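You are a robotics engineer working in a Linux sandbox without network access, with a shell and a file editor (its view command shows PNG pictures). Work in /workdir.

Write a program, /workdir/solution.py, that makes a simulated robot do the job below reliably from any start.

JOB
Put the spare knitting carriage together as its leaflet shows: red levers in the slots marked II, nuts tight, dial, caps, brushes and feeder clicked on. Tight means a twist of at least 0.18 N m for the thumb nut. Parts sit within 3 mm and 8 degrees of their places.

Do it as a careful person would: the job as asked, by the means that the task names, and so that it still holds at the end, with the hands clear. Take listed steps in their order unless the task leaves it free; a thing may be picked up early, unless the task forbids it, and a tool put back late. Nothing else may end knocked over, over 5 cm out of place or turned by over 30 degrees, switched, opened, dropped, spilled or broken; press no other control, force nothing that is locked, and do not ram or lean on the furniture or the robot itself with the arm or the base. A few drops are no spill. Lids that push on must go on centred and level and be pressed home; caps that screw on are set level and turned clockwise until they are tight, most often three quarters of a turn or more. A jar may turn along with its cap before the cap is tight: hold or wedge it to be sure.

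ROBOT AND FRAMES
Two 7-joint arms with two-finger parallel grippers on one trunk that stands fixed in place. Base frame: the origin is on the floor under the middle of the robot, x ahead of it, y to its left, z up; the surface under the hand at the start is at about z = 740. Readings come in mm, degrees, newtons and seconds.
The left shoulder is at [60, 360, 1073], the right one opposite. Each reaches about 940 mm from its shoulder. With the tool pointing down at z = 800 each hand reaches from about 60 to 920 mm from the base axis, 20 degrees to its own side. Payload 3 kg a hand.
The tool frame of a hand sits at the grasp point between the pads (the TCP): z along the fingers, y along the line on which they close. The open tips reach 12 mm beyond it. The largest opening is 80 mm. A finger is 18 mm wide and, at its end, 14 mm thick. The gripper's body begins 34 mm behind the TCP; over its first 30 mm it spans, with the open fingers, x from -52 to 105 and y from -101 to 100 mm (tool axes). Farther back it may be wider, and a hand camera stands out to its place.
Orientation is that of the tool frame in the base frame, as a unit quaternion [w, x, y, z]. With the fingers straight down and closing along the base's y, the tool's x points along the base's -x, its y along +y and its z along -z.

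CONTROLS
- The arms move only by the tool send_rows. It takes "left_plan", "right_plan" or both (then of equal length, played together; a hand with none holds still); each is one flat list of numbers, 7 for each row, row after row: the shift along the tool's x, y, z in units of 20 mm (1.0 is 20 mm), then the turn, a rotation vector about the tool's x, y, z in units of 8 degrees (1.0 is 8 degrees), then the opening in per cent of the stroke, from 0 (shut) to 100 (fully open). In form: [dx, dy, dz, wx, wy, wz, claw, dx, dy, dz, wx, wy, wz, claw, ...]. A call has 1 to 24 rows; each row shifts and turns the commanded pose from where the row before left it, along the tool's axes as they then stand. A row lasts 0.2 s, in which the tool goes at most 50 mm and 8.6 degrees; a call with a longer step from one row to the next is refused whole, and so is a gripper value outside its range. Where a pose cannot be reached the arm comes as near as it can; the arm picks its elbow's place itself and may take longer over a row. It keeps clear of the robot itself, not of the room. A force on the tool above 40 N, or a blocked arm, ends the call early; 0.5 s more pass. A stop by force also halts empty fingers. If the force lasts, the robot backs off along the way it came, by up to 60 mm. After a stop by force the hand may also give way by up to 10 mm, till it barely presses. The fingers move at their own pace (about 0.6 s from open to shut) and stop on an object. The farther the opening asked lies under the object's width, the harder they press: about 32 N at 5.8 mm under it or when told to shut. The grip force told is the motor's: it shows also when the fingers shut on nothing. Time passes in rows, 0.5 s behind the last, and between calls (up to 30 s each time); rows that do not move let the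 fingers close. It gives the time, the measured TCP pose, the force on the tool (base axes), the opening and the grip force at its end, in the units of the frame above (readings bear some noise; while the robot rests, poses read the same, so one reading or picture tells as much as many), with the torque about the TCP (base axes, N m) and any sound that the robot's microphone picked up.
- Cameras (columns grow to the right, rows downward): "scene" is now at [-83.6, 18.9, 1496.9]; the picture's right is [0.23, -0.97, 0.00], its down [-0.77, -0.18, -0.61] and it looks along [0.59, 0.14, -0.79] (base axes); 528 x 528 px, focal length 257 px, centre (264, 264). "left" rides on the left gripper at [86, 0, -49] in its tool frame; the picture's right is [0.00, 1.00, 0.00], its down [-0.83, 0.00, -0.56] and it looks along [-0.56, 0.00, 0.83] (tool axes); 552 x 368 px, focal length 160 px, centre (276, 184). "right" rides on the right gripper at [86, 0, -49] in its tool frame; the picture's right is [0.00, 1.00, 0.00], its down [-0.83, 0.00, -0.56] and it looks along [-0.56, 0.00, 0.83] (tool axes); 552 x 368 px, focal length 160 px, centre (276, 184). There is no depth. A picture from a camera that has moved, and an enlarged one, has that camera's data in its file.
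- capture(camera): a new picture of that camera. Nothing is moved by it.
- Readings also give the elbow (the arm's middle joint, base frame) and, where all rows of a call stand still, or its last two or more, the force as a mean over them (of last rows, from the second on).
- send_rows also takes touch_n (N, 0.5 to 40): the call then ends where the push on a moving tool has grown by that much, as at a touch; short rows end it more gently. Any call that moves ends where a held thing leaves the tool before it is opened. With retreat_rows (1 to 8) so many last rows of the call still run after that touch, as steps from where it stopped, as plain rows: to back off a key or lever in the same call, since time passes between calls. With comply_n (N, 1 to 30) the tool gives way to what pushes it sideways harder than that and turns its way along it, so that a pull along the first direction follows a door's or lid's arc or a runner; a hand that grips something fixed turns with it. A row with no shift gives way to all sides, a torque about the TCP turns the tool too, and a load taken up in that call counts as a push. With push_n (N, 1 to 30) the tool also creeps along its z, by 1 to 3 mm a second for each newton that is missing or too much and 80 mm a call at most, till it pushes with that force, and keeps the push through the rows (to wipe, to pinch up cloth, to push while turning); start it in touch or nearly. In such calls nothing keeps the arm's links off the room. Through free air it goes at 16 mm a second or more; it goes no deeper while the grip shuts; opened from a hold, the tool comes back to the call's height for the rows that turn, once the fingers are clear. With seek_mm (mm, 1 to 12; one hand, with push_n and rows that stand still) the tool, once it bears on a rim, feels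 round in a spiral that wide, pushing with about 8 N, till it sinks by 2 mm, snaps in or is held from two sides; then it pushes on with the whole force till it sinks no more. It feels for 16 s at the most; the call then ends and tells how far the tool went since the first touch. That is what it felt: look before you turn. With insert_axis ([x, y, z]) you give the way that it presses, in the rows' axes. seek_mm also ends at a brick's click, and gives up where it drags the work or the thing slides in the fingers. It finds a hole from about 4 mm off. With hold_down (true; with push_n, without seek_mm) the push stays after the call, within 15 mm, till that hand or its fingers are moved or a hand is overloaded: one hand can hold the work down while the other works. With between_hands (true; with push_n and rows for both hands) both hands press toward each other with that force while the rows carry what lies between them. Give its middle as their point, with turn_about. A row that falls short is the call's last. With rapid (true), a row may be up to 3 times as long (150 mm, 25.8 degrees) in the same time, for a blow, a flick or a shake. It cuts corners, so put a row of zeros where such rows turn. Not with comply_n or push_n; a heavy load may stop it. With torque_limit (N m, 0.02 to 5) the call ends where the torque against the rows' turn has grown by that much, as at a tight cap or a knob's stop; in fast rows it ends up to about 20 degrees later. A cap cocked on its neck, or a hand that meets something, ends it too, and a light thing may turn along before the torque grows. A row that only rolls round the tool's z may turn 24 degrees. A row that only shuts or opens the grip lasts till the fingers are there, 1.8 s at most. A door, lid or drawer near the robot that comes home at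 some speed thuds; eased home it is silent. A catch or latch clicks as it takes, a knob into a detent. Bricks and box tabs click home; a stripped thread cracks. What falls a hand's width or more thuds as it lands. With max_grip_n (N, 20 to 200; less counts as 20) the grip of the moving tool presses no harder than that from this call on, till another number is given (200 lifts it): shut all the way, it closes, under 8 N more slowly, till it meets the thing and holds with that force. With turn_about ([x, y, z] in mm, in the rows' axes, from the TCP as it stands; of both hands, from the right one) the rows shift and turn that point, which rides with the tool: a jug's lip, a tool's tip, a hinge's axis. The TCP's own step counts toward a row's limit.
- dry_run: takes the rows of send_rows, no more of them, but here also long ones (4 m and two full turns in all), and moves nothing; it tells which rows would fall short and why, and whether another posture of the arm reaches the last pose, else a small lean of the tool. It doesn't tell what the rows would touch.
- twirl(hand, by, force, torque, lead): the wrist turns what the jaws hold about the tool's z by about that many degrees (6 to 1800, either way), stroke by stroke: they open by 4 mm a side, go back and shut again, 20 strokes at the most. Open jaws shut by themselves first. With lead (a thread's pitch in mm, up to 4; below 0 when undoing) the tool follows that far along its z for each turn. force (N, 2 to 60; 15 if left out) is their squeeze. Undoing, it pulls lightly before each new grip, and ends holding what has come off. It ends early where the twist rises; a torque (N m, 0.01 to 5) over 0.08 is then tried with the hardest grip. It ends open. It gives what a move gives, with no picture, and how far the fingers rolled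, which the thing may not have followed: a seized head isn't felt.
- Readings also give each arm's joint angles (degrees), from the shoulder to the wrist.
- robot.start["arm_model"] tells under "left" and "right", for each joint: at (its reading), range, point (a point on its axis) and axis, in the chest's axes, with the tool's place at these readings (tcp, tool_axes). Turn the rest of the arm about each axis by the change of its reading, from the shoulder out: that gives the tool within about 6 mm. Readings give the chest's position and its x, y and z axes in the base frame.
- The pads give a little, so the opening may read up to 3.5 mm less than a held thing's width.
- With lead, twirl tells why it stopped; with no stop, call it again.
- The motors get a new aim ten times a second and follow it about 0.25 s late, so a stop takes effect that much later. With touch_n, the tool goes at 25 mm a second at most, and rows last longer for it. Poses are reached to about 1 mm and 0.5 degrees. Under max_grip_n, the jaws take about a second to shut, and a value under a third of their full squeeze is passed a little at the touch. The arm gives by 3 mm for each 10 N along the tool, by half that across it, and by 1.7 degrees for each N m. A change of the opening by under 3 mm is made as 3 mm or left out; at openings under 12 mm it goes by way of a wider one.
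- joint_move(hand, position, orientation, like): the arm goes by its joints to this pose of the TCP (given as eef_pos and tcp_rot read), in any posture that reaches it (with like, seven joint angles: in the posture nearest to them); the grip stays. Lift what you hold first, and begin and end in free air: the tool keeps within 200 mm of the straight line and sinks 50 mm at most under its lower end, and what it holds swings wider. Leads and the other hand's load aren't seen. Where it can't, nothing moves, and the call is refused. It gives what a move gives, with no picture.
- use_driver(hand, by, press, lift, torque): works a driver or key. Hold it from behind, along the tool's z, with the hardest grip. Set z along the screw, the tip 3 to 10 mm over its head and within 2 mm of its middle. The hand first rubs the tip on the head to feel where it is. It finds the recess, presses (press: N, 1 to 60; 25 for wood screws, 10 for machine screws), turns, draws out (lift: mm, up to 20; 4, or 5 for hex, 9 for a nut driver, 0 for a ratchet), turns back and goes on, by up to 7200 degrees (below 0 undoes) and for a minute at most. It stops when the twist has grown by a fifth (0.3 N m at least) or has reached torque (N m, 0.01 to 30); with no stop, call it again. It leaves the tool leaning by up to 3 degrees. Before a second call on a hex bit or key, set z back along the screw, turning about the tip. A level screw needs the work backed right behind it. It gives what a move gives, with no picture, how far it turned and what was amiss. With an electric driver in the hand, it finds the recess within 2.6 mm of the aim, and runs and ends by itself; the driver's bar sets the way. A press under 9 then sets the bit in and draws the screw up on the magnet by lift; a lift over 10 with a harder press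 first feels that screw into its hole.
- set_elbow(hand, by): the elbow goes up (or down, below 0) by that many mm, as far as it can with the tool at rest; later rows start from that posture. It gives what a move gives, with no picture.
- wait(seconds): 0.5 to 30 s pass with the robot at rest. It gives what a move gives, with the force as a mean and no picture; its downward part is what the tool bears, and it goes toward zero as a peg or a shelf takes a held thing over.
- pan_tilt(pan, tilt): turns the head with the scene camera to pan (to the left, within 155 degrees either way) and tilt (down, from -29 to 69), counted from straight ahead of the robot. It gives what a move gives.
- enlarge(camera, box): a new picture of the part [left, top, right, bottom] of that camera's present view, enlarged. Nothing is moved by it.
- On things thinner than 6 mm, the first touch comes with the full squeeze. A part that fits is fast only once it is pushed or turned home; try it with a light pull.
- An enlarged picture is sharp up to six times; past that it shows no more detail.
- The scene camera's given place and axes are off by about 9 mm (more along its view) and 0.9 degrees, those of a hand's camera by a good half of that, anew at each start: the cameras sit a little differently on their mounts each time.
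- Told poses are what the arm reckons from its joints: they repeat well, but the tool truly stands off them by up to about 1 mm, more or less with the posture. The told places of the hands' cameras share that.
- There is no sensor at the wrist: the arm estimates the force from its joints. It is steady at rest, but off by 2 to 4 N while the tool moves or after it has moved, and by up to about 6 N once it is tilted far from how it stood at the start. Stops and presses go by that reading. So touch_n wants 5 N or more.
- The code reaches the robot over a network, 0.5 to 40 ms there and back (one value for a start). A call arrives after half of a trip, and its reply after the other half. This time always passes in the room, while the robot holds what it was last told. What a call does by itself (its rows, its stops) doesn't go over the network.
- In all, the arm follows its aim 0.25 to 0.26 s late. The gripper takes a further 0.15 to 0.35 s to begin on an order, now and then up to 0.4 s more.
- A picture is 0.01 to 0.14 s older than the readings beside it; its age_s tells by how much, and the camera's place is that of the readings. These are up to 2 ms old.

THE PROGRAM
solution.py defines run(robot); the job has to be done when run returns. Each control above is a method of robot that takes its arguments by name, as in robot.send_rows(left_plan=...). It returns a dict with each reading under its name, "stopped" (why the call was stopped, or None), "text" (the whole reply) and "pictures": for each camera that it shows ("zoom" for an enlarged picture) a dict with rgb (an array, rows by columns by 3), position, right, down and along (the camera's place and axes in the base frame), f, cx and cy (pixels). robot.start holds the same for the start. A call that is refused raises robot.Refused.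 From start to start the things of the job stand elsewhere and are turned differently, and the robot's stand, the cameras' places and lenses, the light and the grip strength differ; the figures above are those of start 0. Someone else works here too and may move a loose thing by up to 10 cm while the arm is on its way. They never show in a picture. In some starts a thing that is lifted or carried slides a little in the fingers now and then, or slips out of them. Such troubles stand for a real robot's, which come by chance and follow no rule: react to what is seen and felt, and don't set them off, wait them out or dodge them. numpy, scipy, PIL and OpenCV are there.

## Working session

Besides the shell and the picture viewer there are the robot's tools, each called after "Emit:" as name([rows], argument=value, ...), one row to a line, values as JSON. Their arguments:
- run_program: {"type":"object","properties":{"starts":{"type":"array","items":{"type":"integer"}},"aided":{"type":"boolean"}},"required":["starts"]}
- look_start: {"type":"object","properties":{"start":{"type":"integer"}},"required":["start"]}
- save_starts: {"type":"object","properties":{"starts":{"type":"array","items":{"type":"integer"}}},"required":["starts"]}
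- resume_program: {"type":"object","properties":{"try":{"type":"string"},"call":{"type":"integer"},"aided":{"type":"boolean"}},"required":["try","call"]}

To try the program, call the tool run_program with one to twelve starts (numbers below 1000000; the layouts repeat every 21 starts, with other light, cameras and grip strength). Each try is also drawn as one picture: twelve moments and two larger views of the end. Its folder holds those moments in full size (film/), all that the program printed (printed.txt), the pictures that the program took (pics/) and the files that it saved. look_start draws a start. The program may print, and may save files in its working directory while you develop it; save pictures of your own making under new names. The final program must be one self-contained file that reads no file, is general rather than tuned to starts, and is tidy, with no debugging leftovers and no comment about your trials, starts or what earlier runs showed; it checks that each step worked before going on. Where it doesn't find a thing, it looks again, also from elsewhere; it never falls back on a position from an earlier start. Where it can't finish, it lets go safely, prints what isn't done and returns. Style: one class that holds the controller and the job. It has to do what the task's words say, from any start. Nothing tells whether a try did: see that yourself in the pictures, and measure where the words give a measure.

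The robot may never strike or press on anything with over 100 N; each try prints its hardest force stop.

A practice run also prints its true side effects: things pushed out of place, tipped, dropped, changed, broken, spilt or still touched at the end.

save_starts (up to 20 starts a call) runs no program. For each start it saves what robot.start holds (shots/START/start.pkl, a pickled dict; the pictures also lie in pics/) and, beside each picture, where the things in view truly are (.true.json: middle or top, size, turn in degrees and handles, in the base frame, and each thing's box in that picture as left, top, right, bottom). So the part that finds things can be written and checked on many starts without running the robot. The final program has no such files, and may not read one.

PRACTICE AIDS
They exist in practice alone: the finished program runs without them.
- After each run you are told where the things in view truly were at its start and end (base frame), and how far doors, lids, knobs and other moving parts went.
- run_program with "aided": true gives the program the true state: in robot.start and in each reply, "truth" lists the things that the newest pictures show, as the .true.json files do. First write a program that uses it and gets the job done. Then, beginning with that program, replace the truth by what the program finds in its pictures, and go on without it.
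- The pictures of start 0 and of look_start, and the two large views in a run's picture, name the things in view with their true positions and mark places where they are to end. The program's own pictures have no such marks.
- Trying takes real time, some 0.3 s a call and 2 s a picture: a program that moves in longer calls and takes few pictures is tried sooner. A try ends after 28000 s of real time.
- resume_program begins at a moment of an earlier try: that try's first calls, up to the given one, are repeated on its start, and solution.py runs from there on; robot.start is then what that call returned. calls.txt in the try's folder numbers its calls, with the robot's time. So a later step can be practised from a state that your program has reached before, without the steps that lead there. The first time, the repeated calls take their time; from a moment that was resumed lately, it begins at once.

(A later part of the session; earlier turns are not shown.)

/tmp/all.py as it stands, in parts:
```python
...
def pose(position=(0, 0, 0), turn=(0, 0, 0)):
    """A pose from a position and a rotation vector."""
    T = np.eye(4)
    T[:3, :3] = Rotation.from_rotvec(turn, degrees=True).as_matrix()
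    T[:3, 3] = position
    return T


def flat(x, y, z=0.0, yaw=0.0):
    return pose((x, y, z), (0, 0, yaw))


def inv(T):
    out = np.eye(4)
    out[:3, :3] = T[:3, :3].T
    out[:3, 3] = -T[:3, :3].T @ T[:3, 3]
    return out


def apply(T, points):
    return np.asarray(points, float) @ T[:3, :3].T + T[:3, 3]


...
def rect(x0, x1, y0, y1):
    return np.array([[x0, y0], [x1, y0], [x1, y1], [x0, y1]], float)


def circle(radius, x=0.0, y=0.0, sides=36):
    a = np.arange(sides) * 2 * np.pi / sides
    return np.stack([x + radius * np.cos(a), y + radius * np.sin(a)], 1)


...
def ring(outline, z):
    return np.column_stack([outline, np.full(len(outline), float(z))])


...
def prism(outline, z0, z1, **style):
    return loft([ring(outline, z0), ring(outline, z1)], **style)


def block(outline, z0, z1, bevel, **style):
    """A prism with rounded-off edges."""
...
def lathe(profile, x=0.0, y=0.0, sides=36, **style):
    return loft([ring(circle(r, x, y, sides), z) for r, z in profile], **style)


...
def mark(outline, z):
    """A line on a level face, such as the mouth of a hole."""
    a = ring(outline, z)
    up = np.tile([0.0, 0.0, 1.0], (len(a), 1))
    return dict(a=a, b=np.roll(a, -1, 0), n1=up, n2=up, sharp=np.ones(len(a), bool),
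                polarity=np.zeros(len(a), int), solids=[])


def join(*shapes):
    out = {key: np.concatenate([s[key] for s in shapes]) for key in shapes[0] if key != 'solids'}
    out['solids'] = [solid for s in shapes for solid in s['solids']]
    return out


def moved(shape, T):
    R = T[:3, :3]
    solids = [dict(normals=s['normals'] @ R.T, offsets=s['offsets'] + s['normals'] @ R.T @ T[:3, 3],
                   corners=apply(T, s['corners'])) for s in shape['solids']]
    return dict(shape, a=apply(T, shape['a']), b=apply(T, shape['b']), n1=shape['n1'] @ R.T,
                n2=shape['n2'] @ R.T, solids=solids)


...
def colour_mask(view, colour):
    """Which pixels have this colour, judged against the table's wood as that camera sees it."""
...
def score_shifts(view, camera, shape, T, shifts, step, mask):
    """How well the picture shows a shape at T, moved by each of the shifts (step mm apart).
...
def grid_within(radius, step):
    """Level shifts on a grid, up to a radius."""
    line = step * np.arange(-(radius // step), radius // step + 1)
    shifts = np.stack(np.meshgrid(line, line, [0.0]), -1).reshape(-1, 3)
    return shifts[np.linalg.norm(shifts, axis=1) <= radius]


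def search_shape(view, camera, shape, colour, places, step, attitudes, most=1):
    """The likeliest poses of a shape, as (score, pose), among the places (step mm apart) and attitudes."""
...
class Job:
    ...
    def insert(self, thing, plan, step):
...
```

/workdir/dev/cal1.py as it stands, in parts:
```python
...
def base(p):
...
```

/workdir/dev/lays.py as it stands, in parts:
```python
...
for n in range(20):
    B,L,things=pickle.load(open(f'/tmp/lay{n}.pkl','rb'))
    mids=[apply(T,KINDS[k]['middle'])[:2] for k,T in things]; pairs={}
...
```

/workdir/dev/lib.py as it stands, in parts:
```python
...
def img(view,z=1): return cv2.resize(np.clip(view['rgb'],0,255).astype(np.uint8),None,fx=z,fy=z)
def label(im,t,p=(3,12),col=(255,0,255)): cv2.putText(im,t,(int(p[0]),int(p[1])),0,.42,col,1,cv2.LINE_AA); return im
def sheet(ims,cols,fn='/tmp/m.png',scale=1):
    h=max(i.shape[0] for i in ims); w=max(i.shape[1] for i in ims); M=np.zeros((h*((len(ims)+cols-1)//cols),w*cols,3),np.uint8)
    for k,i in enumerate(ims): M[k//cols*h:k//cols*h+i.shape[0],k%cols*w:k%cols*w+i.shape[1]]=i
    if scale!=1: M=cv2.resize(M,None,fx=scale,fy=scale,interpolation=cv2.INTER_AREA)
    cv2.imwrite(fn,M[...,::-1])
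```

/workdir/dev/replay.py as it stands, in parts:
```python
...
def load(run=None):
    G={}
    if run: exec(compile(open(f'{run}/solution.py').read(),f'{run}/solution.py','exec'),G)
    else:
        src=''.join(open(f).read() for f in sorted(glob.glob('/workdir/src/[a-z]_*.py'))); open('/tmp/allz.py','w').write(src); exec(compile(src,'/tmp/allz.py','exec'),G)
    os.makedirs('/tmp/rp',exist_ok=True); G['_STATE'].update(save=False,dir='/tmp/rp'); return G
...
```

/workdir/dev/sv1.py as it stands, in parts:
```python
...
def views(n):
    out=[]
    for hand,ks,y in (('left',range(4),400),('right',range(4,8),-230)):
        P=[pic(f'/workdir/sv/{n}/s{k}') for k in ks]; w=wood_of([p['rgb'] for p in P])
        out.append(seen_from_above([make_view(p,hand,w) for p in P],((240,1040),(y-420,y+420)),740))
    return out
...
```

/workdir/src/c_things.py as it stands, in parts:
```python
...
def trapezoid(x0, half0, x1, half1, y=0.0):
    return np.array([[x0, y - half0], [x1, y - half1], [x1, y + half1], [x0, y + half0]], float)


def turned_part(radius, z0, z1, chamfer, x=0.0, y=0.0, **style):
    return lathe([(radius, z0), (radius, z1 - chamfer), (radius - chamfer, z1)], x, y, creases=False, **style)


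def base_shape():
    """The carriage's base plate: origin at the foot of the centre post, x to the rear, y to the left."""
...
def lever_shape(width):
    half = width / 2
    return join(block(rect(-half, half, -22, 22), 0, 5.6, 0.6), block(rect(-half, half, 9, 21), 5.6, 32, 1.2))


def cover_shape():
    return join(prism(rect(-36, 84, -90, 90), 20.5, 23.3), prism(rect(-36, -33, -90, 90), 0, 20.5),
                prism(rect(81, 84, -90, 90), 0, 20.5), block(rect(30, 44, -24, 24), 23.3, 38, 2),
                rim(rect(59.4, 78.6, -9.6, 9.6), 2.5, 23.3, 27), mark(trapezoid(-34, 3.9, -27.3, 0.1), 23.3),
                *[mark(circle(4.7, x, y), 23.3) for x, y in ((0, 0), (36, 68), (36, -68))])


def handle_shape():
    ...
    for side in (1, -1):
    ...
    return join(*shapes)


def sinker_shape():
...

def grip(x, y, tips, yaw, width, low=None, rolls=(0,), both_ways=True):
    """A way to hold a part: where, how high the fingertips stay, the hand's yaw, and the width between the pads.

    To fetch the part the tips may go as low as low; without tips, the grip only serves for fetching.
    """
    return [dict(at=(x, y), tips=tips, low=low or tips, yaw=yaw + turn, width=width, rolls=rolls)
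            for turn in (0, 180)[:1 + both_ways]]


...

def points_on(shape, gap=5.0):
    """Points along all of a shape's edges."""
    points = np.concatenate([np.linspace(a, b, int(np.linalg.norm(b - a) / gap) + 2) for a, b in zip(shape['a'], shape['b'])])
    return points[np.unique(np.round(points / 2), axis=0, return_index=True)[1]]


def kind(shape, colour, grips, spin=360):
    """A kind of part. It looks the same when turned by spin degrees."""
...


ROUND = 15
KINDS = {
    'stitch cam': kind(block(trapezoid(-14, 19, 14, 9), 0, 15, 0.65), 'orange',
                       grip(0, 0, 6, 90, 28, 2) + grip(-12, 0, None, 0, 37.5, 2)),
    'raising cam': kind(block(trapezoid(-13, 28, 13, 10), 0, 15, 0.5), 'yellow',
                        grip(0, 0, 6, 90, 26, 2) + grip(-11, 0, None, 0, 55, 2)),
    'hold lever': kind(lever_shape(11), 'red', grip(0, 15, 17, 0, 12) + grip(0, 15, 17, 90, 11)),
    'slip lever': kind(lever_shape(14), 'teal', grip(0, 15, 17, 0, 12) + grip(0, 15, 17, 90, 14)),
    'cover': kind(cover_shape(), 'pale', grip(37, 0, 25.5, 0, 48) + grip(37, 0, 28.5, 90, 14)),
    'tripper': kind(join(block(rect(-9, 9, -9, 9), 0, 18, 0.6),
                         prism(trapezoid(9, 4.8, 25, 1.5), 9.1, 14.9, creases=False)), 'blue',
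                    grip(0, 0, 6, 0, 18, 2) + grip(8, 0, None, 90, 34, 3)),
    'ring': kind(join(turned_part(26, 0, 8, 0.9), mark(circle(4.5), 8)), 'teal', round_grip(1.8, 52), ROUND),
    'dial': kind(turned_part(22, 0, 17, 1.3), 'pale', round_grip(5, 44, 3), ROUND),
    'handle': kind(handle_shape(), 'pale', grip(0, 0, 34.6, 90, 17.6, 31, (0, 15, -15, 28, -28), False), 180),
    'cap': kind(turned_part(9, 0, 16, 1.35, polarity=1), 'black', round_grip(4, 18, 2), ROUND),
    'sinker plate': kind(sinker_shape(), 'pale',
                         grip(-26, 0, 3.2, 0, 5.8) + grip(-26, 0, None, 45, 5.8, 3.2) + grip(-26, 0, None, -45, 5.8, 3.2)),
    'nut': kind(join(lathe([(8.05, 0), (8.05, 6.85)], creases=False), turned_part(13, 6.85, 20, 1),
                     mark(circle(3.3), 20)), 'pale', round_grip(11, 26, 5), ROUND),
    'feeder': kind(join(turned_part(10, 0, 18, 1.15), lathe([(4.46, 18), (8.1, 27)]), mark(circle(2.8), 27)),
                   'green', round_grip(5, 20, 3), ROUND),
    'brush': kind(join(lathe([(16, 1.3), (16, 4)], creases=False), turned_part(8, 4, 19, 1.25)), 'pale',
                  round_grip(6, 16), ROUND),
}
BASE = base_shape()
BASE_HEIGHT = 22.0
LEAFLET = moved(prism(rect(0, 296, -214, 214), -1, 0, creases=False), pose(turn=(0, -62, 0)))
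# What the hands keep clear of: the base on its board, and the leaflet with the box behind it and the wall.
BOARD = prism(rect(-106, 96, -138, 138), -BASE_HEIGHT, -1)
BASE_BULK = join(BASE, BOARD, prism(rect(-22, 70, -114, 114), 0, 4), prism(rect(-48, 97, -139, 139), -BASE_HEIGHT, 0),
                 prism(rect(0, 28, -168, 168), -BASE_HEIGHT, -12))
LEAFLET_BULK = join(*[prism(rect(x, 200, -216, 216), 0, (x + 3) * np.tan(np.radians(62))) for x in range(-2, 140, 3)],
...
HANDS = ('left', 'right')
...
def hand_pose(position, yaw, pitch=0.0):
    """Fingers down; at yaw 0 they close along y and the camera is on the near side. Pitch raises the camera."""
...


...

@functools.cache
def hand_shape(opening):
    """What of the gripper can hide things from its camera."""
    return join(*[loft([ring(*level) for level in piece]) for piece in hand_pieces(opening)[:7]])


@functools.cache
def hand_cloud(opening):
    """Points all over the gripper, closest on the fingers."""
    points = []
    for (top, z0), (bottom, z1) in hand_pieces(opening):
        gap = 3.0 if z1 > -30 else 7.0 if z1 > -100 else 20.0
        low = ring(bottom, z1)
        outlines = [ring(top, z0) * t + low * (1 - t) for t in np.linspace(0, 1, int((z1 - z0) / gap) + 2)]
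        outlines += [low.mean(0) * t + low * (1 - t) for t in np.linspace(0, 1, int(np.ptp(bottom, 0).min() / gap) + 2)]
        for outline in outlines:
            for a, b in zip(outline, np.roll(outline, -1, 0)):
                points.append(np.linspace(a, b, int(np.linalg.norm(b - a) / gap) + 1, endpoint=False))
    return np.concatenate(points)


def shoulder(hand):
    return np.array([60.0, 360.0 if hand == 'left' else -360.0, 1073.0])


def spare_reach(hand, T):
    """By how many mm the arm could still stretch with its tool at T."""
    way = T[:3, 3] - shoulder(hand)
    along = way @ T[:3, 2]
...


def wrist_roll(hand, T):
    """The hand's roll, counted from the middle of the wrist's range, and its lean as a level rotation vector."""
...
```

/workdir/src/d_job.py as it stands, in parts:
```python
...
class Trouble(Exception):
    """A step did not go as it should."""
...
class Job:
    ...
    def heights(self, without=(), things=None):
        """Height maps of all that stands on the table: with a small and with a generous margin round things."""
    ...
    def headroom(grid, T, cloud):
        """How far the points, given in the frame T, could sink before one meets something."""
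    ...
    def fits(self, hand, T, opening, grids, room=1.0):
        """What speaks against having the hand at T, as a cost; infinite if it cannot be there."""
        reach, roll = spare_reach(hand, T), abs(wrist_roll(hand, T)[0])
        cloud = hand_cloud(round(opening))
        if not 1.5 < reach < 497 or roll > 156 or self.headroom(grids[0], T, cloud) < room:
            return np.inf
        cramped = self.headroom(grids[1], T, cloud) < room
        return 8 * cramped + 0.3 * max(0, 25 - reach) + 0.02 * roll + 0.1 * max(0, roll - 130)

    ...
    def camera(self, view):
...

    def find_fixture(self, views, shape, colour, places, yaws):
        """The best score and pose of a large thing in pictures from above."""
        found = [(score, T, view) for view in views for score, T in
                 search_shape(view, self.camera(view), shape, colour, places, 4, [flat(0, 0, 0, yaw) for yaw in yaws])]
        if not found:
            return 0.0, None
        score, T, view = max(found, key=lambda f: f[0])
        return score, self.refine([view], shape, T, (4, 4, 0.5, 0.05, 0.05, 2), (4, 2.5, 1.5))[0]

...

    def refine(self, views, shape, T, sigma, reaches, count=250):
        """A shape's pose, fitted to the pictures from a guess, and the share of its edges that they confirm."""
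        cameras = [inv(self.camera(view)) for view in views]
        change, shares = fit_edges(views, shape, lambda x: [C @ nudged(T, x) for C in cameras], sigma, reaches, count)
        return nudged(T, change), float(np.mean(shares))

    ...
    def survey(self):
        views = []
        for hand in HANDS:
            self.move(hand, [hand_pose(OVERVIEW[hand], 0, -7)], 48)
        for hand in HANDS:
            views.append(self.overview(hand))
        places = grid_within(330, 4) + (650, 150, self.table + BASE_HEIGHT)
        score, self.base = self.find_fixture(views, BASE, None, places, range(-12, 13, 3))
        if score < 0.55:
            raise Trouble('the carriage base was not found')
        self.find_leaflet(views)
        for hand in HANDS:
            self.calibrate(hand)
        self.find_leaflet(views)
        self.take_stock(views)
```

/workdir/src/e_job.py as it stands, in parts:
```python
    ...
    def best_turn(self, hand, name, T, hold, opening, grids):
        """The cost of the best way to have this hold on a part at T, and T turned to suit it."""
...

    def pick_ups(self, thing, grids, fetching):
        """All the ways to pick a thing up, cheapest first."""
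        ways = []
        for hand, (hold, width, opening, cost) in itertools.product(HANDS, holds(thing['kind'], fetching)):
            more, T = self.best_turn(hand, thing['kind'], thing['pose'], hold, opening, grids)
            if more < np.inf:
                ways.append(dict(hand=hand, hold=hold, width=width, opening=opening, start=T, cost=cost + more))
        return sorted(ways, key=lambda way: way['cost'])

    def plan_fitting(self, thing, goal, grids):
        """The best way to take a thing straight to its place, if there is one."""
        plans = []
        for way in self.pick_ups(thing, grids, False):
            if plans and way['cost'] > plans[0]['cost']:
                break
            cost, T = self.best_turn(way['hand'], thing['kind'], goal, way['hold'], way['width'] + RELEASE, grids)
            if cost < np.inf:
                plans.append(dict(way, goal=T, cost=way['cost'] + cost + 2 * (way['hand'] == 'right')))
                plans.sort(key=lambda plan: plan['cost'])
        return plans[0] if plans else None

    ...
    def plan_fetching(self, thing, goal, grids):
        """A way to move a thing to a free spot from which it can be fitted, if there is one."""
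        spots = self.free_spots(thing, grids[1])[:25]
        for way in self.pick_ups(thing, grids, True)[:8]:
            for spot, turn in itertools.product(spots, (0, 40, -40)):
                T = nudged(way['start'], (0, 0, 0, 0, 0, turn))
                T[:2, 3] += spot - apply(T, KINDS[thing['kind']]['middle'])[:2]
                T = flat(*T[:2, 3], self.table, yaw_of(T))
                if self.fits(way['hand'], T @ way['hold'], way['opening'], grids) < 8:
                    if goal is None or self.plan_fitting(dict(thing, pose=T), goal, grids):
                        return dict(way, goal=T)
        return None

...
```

View /tmp/m.png

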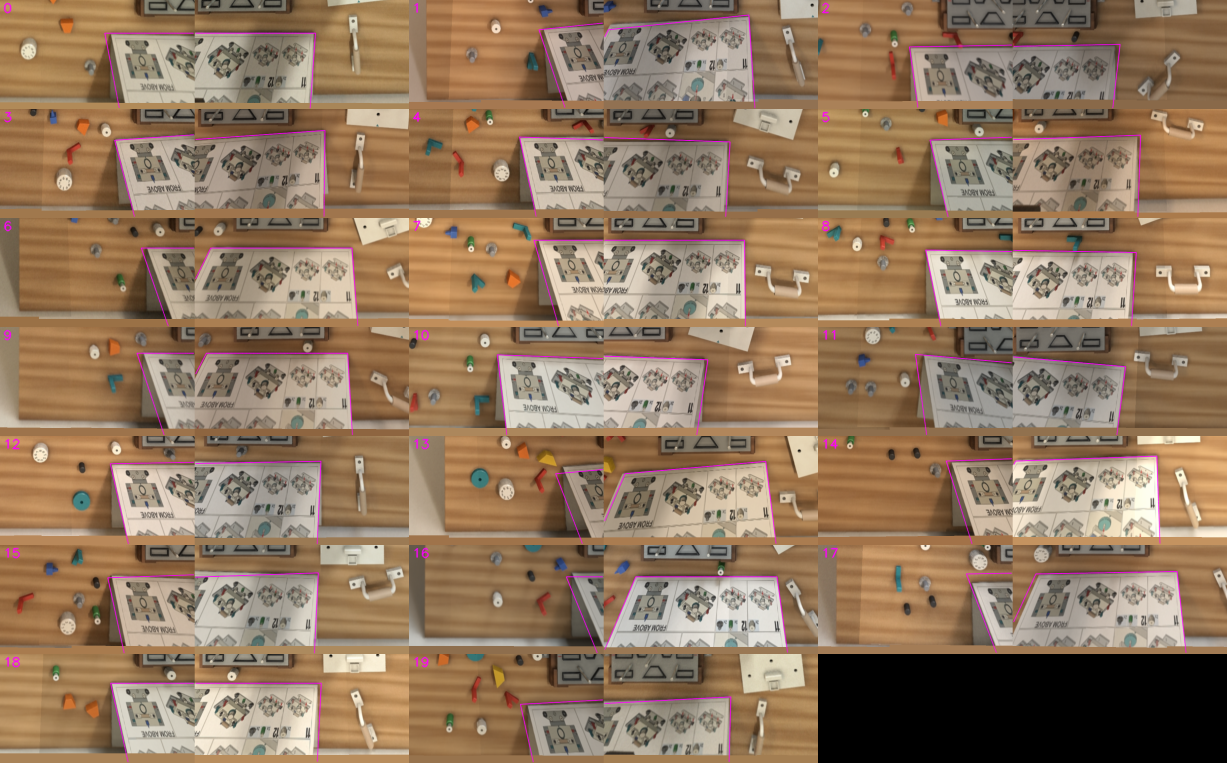

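```bash
cd /workdir && python3 - <<'E'
p='src/c_things.py'; s=open(p).read()
old=s[s.index("def grip(x, y"):s.index("def points_on")]
s=s.replace(old,'''def grip(x, y, yaw, width, face, tips=None, skew=0):
    """A way to hold a part: where, the hand's yaw, the width between the pads and the heights that they may touch.

    Tips is the fingertips' height for fitting the part; without it the grip only serves for fetching, for which
    the hand may also be askew by so many degrees.
    """
    return [dict(at=(x, y), yaw=yaw + turn, width=width, face=face, tips=tips, skew=skew) for turn in (0, 180)]


def round_grip(width, face, tips):
    return grip(0, 0, 0, width, face, tips)[:1] + grip(0, 0, ROUND / 2, width, face)[:1]


''')
old=s[s.index("ROUND = 15"):s.index("BASE = base_shape()")]
s=s.replace(old,'''ROUND = 15
KINDS = {
    'stitch cam': kind(block(trapezoid(-14, 19, 14, 9), 0, 15, 0.65), 'orange',
                       grip(0, 0, 90, 28, (2, 15), 6, 24) + grip(-11, 0, 0, 37.5, (2, 15), None, 8)),
    'raising cam': kind(block(trapezoid(-13, 28, 13, 10), 0, 15, 0.5), 'yellow',
                        grip(0, 0, 90, 26, (2, 15), 6, 24) + grip(-11, 0, 0, 55, (2, 15), None, 8)),
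    'hold lever': kind(lever_shape(11), 'red',
                       grip(0, 15, 0, 12, (12, 31), 17, 40) + grip(0, 15, 90, 11, (12, 31), 17, 40)),
    'slip lever': kind(lever_shape(14), 'teal',
                       grip(0, 15, 0, 12, (12, 31), 17, 40) + grip(0, 15, 90, 14, (12, 31), 17, 40)),
    'cover': kind(cover_shape(), 'pale', grip(37, 0, 0, 48, (25.5, 38), 25.5) + grip(37, 0, 90, 14, (28.5, 38), 28.5)),
    'tripper': kind(join(block(rect(-9, 9, -9, 9), 0, 18, 0.6),
                         prism(trapezoid(9, 4.8, 25, 1.5), 9.1, 14.9, creases=False)), 'blue',
                    grip(0, 0, 0, 18, (2, 18), 6, 32) + grip(8, 0, 90, 34, (3, 13), None, 8)),
    'ring': kind(join(turned_part(26, 0, 8, 0.9), mark(circle(4.5), 8)), 'teal', round_grip(52, (1.5, 8), 1.8), ROUND),
    'dial': kind(turned_part(22, 0, 17, 1.3), 'pale', round_grip(44, (2, 17), 5), ROUND),
    'handle': kind(handle_shape(), 'pale', grip(0, 0, 90, 17.6, (31, 52), 34.6, 24)[:1], 180),
    'cap': kind(turned_part(9, 0, 16, 1.35, polarity=1), 'black', round_grip(18, (2, 16), 4), ROUND),
    'sinker plate': kind(sinker_shape(), 'pale', grip(-26, 0, 0, 5.8, (3.2, 12), 3.2) + grip(-26, 0, 45, 5.8, (3.2, 12))
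                         + grip(-26, 0, -45, 5.8, (3.2, 12))),
    'nut': kind(join(lathe([(8.05, 0), (8.05, 6.85)], creases=False), turned_part(13, 6.85, 20, 1),
                     mark(circle(3.3), 20)), 'pale', round_grip(26, (4, 20), 11), ROUND),
    'feeder': kind(join(turned_part(10, 0, 18, 1.15), lathe([(4.46, 18), (8.1, 27)]), mark(circle(2.8), 27)),
                   'green', round_grip(20, (2, 18), 5), ROUND),
    'brush': kind(join(lathe([(16, 1.3), (16, 4)], creases=False), turned_part(8, 4, 19, 1.25)), 'pale',
                  round_grip(16, (6, 19), 6), ROUND),
}
''')
old=s[s.index("LEAFLET = moved"):s.index("# What the hands keep")]
s=s.replace(old,'''LEAFLET = moved(prism(rect(0, 296, -214, 214), -1, 0, creases=False), pose(turn=(0, -62, 0)))
LEAFLET_FOOT = moved(prism(rect(0, 140, -214, 214), -1, 0, creases=False), pose(turn=(0, -62, 0)))
LEAFLET_FOOT.update({key: LEAFLET_FOOT[key][np.minimum(LEAFLET_FOOT['a'], LEAFLET_FOOT['b'])[:, 2] < 50]
                     for key in LEAFLET_FOOT if key != 'solids'})
''')
old=s[s.index("@functools.cache\ndef holds"):]
s=s.replace(old,'''@functools.cache
def holds(name, fetching):
    """The ways to have the hand on an upright part, cheapest first; hold is the tool's pose in the part's frame.

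    A part that is only fetched may be held low, with the hand leaning far and not square to its faces.
    """
    out = []
    for way in KINDS[name]['grips']:
        if fetching:
            angles = itertools.product((0, 15, -15, 28, -28, 37, 44, 50), (0, 7, -7, 14, -14, 21, -21),
                                       np.arange(-way['skew'], way['skew'] + 1, 8))
        else:
            pitches = () if way['tips'] is None else (0,) if name == 'nut' else (0, 8, -8, 16, -16)
            angles = [(pitch, 0, 0) for pitch in pitches]
        for pitch, roll, skew in angles:
            T = flat(0, 0, 0, way['yaw'] + skew) @ pose(turn=(roll, 0, 0)) @ hand_pose((0, 0, 0), 0, pitch)
            opening = way['width'] + 14 + 0.2 * abs(skew) + 0.2 * abs(roll)
            tips = apply(T, ring(rect(-9, 9, -way['width'] / 2, way['width'] / 2), 12))[:, 2]
            outer = apply(T, ring(rect(-9, 9, -opening / 2 - 15, opening / 2 + 15), 12))[:, 2]
            z = max((way['face'][0] if fetching else way['tips']) - tips.min(), 1.5 - outer.min())
            if z + max(tips[:2].min(), tips[2:].min()) < way['face'][1] - 6 or not roll:
                pad = apply(T, (0, 0, 3 if abs(pitch) < 20 else 6))
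                cost = ((0.3 if fetching else 0.9) * abs(pitch) + 0.4 * abs(skew) + 1.2 * abs(roll)
                        + 6 * (way['tips'] is None and KINDS[name]['spin'] != ROUND))
                out.append(dict(hold=pose((*(way['at'] - pad[:2]), z)) @ T, width=way['width'], opening=opening,
                                cost=cost, angles=(pitch, roll, skew)))
    return sorted(out, key=lambda way: way['cost'])
''')
open(p,'w').write(s)

p='src/d_job.py'; s=open(p).read()
old=s[s.index("    def find_fixture"):s.index("    def refine(")]
s=s.replace(old,'''    def find_base(self, views):
        places = grid_within(330, 4) + (650, 150, self.table + BASE_HEIGHT)
        found = [(score, T, view) for view in views for score, T in search_shape(
            view, self.camera(view), BASE, None, places, 4, [flat(0, 0, 0, yaw) for yaw in range(-12, 13, 3)])]
        score, T, view = max(found, key=lambda f: f[0], default=(0, None, None))
        if score < 0.55:
            raise Trouble('the carriage base was not found')
        self.base = self.refine([view], BASE, T, (4, 4, 0.5, 0.05, 0.05, 2), (4, 2.5, 1.5))[0]

    def find_leaflet(self, views):
        """Places the leaflet, which stands behind the base."""
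        shifts, found = grid_within(100, 3), []
        for yaw in range(-10, 11):
            T = self.base @ flat(170, 0, -BASE_HEIGHT, yaw)
            scores = sum(score_shifts(view, self.camera(view), LEAFLET_FOOT, T, shifts, 8, colour_mask(view, 'pale'))
                         for view in views)
            found.append((scores.max(), pose(shifts[scores.argmax()]) @ T))
        T = max(found, key=lambda f: f[0])[1]
        self.leaflet = self.refine(views, LEAFLET_FOOT, T, (4, 4, 0.1, 0.02, 0.02, 1), (5, 3, 2))[0]

''')
s=s.replace("""        places = grid_within(330, 4) + (650, 150, self.table + BASE_HEIGHT)
        score, self.base = self.find_fixture(views, BASE, None, places, range(-12, 13, 3))
        if score < 0.55:
            raise Trouble('the carriage base was not found')
""","""        self.find_base(views)
""")
s=s.replace("""        cloud = hand_cloud(round(opening))
        if not 1.5 < reach < 497 or roll > 156 or self.headroom(grids[0], T, cloud) < room:
            return np.inf
""","""        cloud = hand_cloud(round(opening))
        if not 1.5 < reach < 497 or roll > 156 or self.headroom(grids[0], T, cloud) < room:
            return np.inf
""")
s=s.replace("""        reach, roll = spare_reach(hand, T), abs(wrist_roll(hand, T)[0])
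        cloud = hand_cloud(round(opening))
        if not 1.5 < reach < 497 or roll > 156 or self.headroom(grids[0], T, cloud) < room:
            return np.inf
""","""        reach, cloud = spare_reach(hand, T), hand_cloud(round(opening))
        if not 1.5 < reach < 497 or any(self.headroom(grids[0], T, points) < room for points in (cloud[::20], cloud)):
            return np.inf
        roll = abs(wrist_roll(hand, T)[0])
        if roll > 156:
            return np.inf
""")
open(p,'w').write(s)

p='src/e_job.py'; s=open(p).read()
old=s[s.index("    def pick_ups("):s.index("    def plan_fitting")]
s=s.replace(old,'''    def pick_ups(self, thing, grids, fetching):
        """Yields the ways to pick a thing up, cheapest first."""
        waiting = []
        for way, hand in itertools.product(holds(thing['kind'], fetching), HANDS):
            while waiting and waiting[0]['cost'] < way['cost']:
                yield waiting.pop(0)
            cost, T = self.best_turn(hand, thing['kind'], thing['pose'], way['hold'], way['opening'], grids)
            if cost < np.inf:
                waiting.append(dict(way, hand=hand, start=T, cost=way['cost'] + cost))
                waiting.sort(key=lambda way: way['cost'])
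        yield from waiting

''')
s=s.replace("for way in self.pick_ups(thing, grids, True)[:8]:","for way in itertools.islice(self.pick_ups(thing, grids, True), 8):")
open(p,'w').write(s)
E
cd dev; sed -i "s|B,L,things=pickle.load(open(f'/tmp/lay{n}.pkl','rb'))|B,L,things=pickle.load(open(f'/tmp/lay{n}.pkl','rb')); L=pickle.load(open('/tmp/leaf.pkl','rb'))[n]|" lays.py; python3 lays.py >/dev/null
cat > plan1.py <<'E'
from lib import *
LAY=pickle.load(open('/workdir/dev/lays.pkl','rb'))
def job(n):
    j=Job.__new__(Job); j.table=740.; j.base,j.leaflet,things=LAY[n]; j.loose=[dict(t) for t in things]; j.fitted=[]; return j
if __name__=='__main__':
  for n in range(20):
    j=job(n); msg=[]; G=j.heights(things=[])
    for t in j.loose:
        a=next(j.pick_ups(t,G,True),None)
        if not a or a['cost']>14:
            p=t['pose'][:2,3]; r=min(np.linalg.norm(p-shoulder(h)[:2]) for h in HANDS)
            msg.append(f"{t['kind']}@{p.round()} r{r:.0f} leaf{apply(inv(j.leaflet),t['pose'][:3,3])[:2].round()} "+(f"{a['cost']:.0f} {np.array(a['angles'])} spare {spare_reach(a['hand'],a['start']@a['hold']):.0f}" if a else 'NONE'))
    if msg: print(n,'\n   '.join(msg))
E
time python3 plan1.py
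```

```text
0 brush@[ 900. -127.] r872 leaf[  91. -265.] 31 [-28 -14   0] spare 7
1 slip lever@[879. -38.] r880 leaf[  80. -254.] 36 [-28   0 -32] spare 3
2 hold lever@[ 886. -181.] r845 leaf[  32. -271.] 16 [44  0  0] spare 35
   handle@[930. 427.] r873 leaf[ 87. 336.] 25 [-28   0  24] spare 3
3 handle@[854. 479.] r803 leaf[ 90. 304.] 14 [-15   0 -24] spare 36
4 dial@[ 887. -117.] r862 leaf[  92. -268.] 22 [-28  -7   0] spare 10
   hold lever@[758. 119.] r738 leaf[-45. -37.] NONE
   handle@[877. 497.] r829 leaf[ 61. 345.] 18 [15  7  0] spare 14
5 stitch cam@[725. -29.] r743 leaf[ -77. -179.] 15 [0 7 0] spare 53
6 handle@[841. 644.] r831 leaf[ 42. 400.] 20 [ 0 14  0] spare 16
   feeder@[887. -40.] r887 leaf[  88. -284.] 25 [44  0  0] spare 4
7 stitch cam@[881. -91.] r864 leaf[ 107. -284.] 22 [-28  -7   0] spare 8
   handle@[863. 521.] r819 leaf[ 89. 329.] 15 [0 7 0] spare 6
9 handle@[889. 590.] r860 leaf[101. 359.] 22 [-28   0 -24] spare 15
   slip lever@[860. -58.] r855 leaf[  73. -288.] 19 [-28   0  24] spare 25
10 slip lever@[ 912. -181.] r871 leaf[ 123. -255.] 57 [-28 -21 -32] spare 18
11 raising cam@[648. -23.] r678 leaf[-157. -147.] NONE
12 ring@[ 905. -152.] r870 leaf[ 109. -305.] 20 [44  0  0] spare 20
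13 handle@[873. 592.] r846 leaf[104. 323.] 28 [ 0 21  0] spare 18
14 handle@[893. 518.] r848 leaf[119. 302.] 47 [-15 -21  16] spare 20
15 dial@[ 919. -194.] r875 leaf[ 107. -338.] 18 [37  0  0] spare 12
   feeder@[ 892. -112.] r868 leaf[  82. -254.] 38 [-28 -14   0] spare 8
16 hold lever@[871.   7.] r885 leaf[  68. -288.] 25 [44  0  0] spare 2
   handle@[872. 593.] r845 leaf[ 69. 298.] 49 [-15 -21  24] spare 29
17 feeder@[682.  84.] r681 leaf[-112. -170.] 17 [  0 -14   0] spare 76
18 stitch cam@[ 870. -116.] r846 leaf[  72. -270.] 18 [-28   0   8] spare 36
19 handle@[926. 454.] r871 leaf[ 92. 304.] 33 [-28   7 -24] spare 4
real	0m8.917s
user	0m8.958s
sys	0m0.144s
```

```bash
cd /workdir/dev && cat > /tmp/a.py <<'E'
import sys; sys.path.insert(0,'/workdir/dev')
from sv1 import *
ims=[]
for n in range(20):
    v=views(n)[0]; im=np.ascontiguousarray(img(v)[0:520,260:840])
    for y in (300,400,500,600,700): label(im,str(y),(y-240-12,515),(255,255,0))
    ims.append(label(cv2.resize(im,None,fx=.46,fy=.46,interpolation=cv2.INTER_AREA),str(n)))
sheet(ims,5)
E
python3 /tmp/a.py
```

```text
(no output)
```

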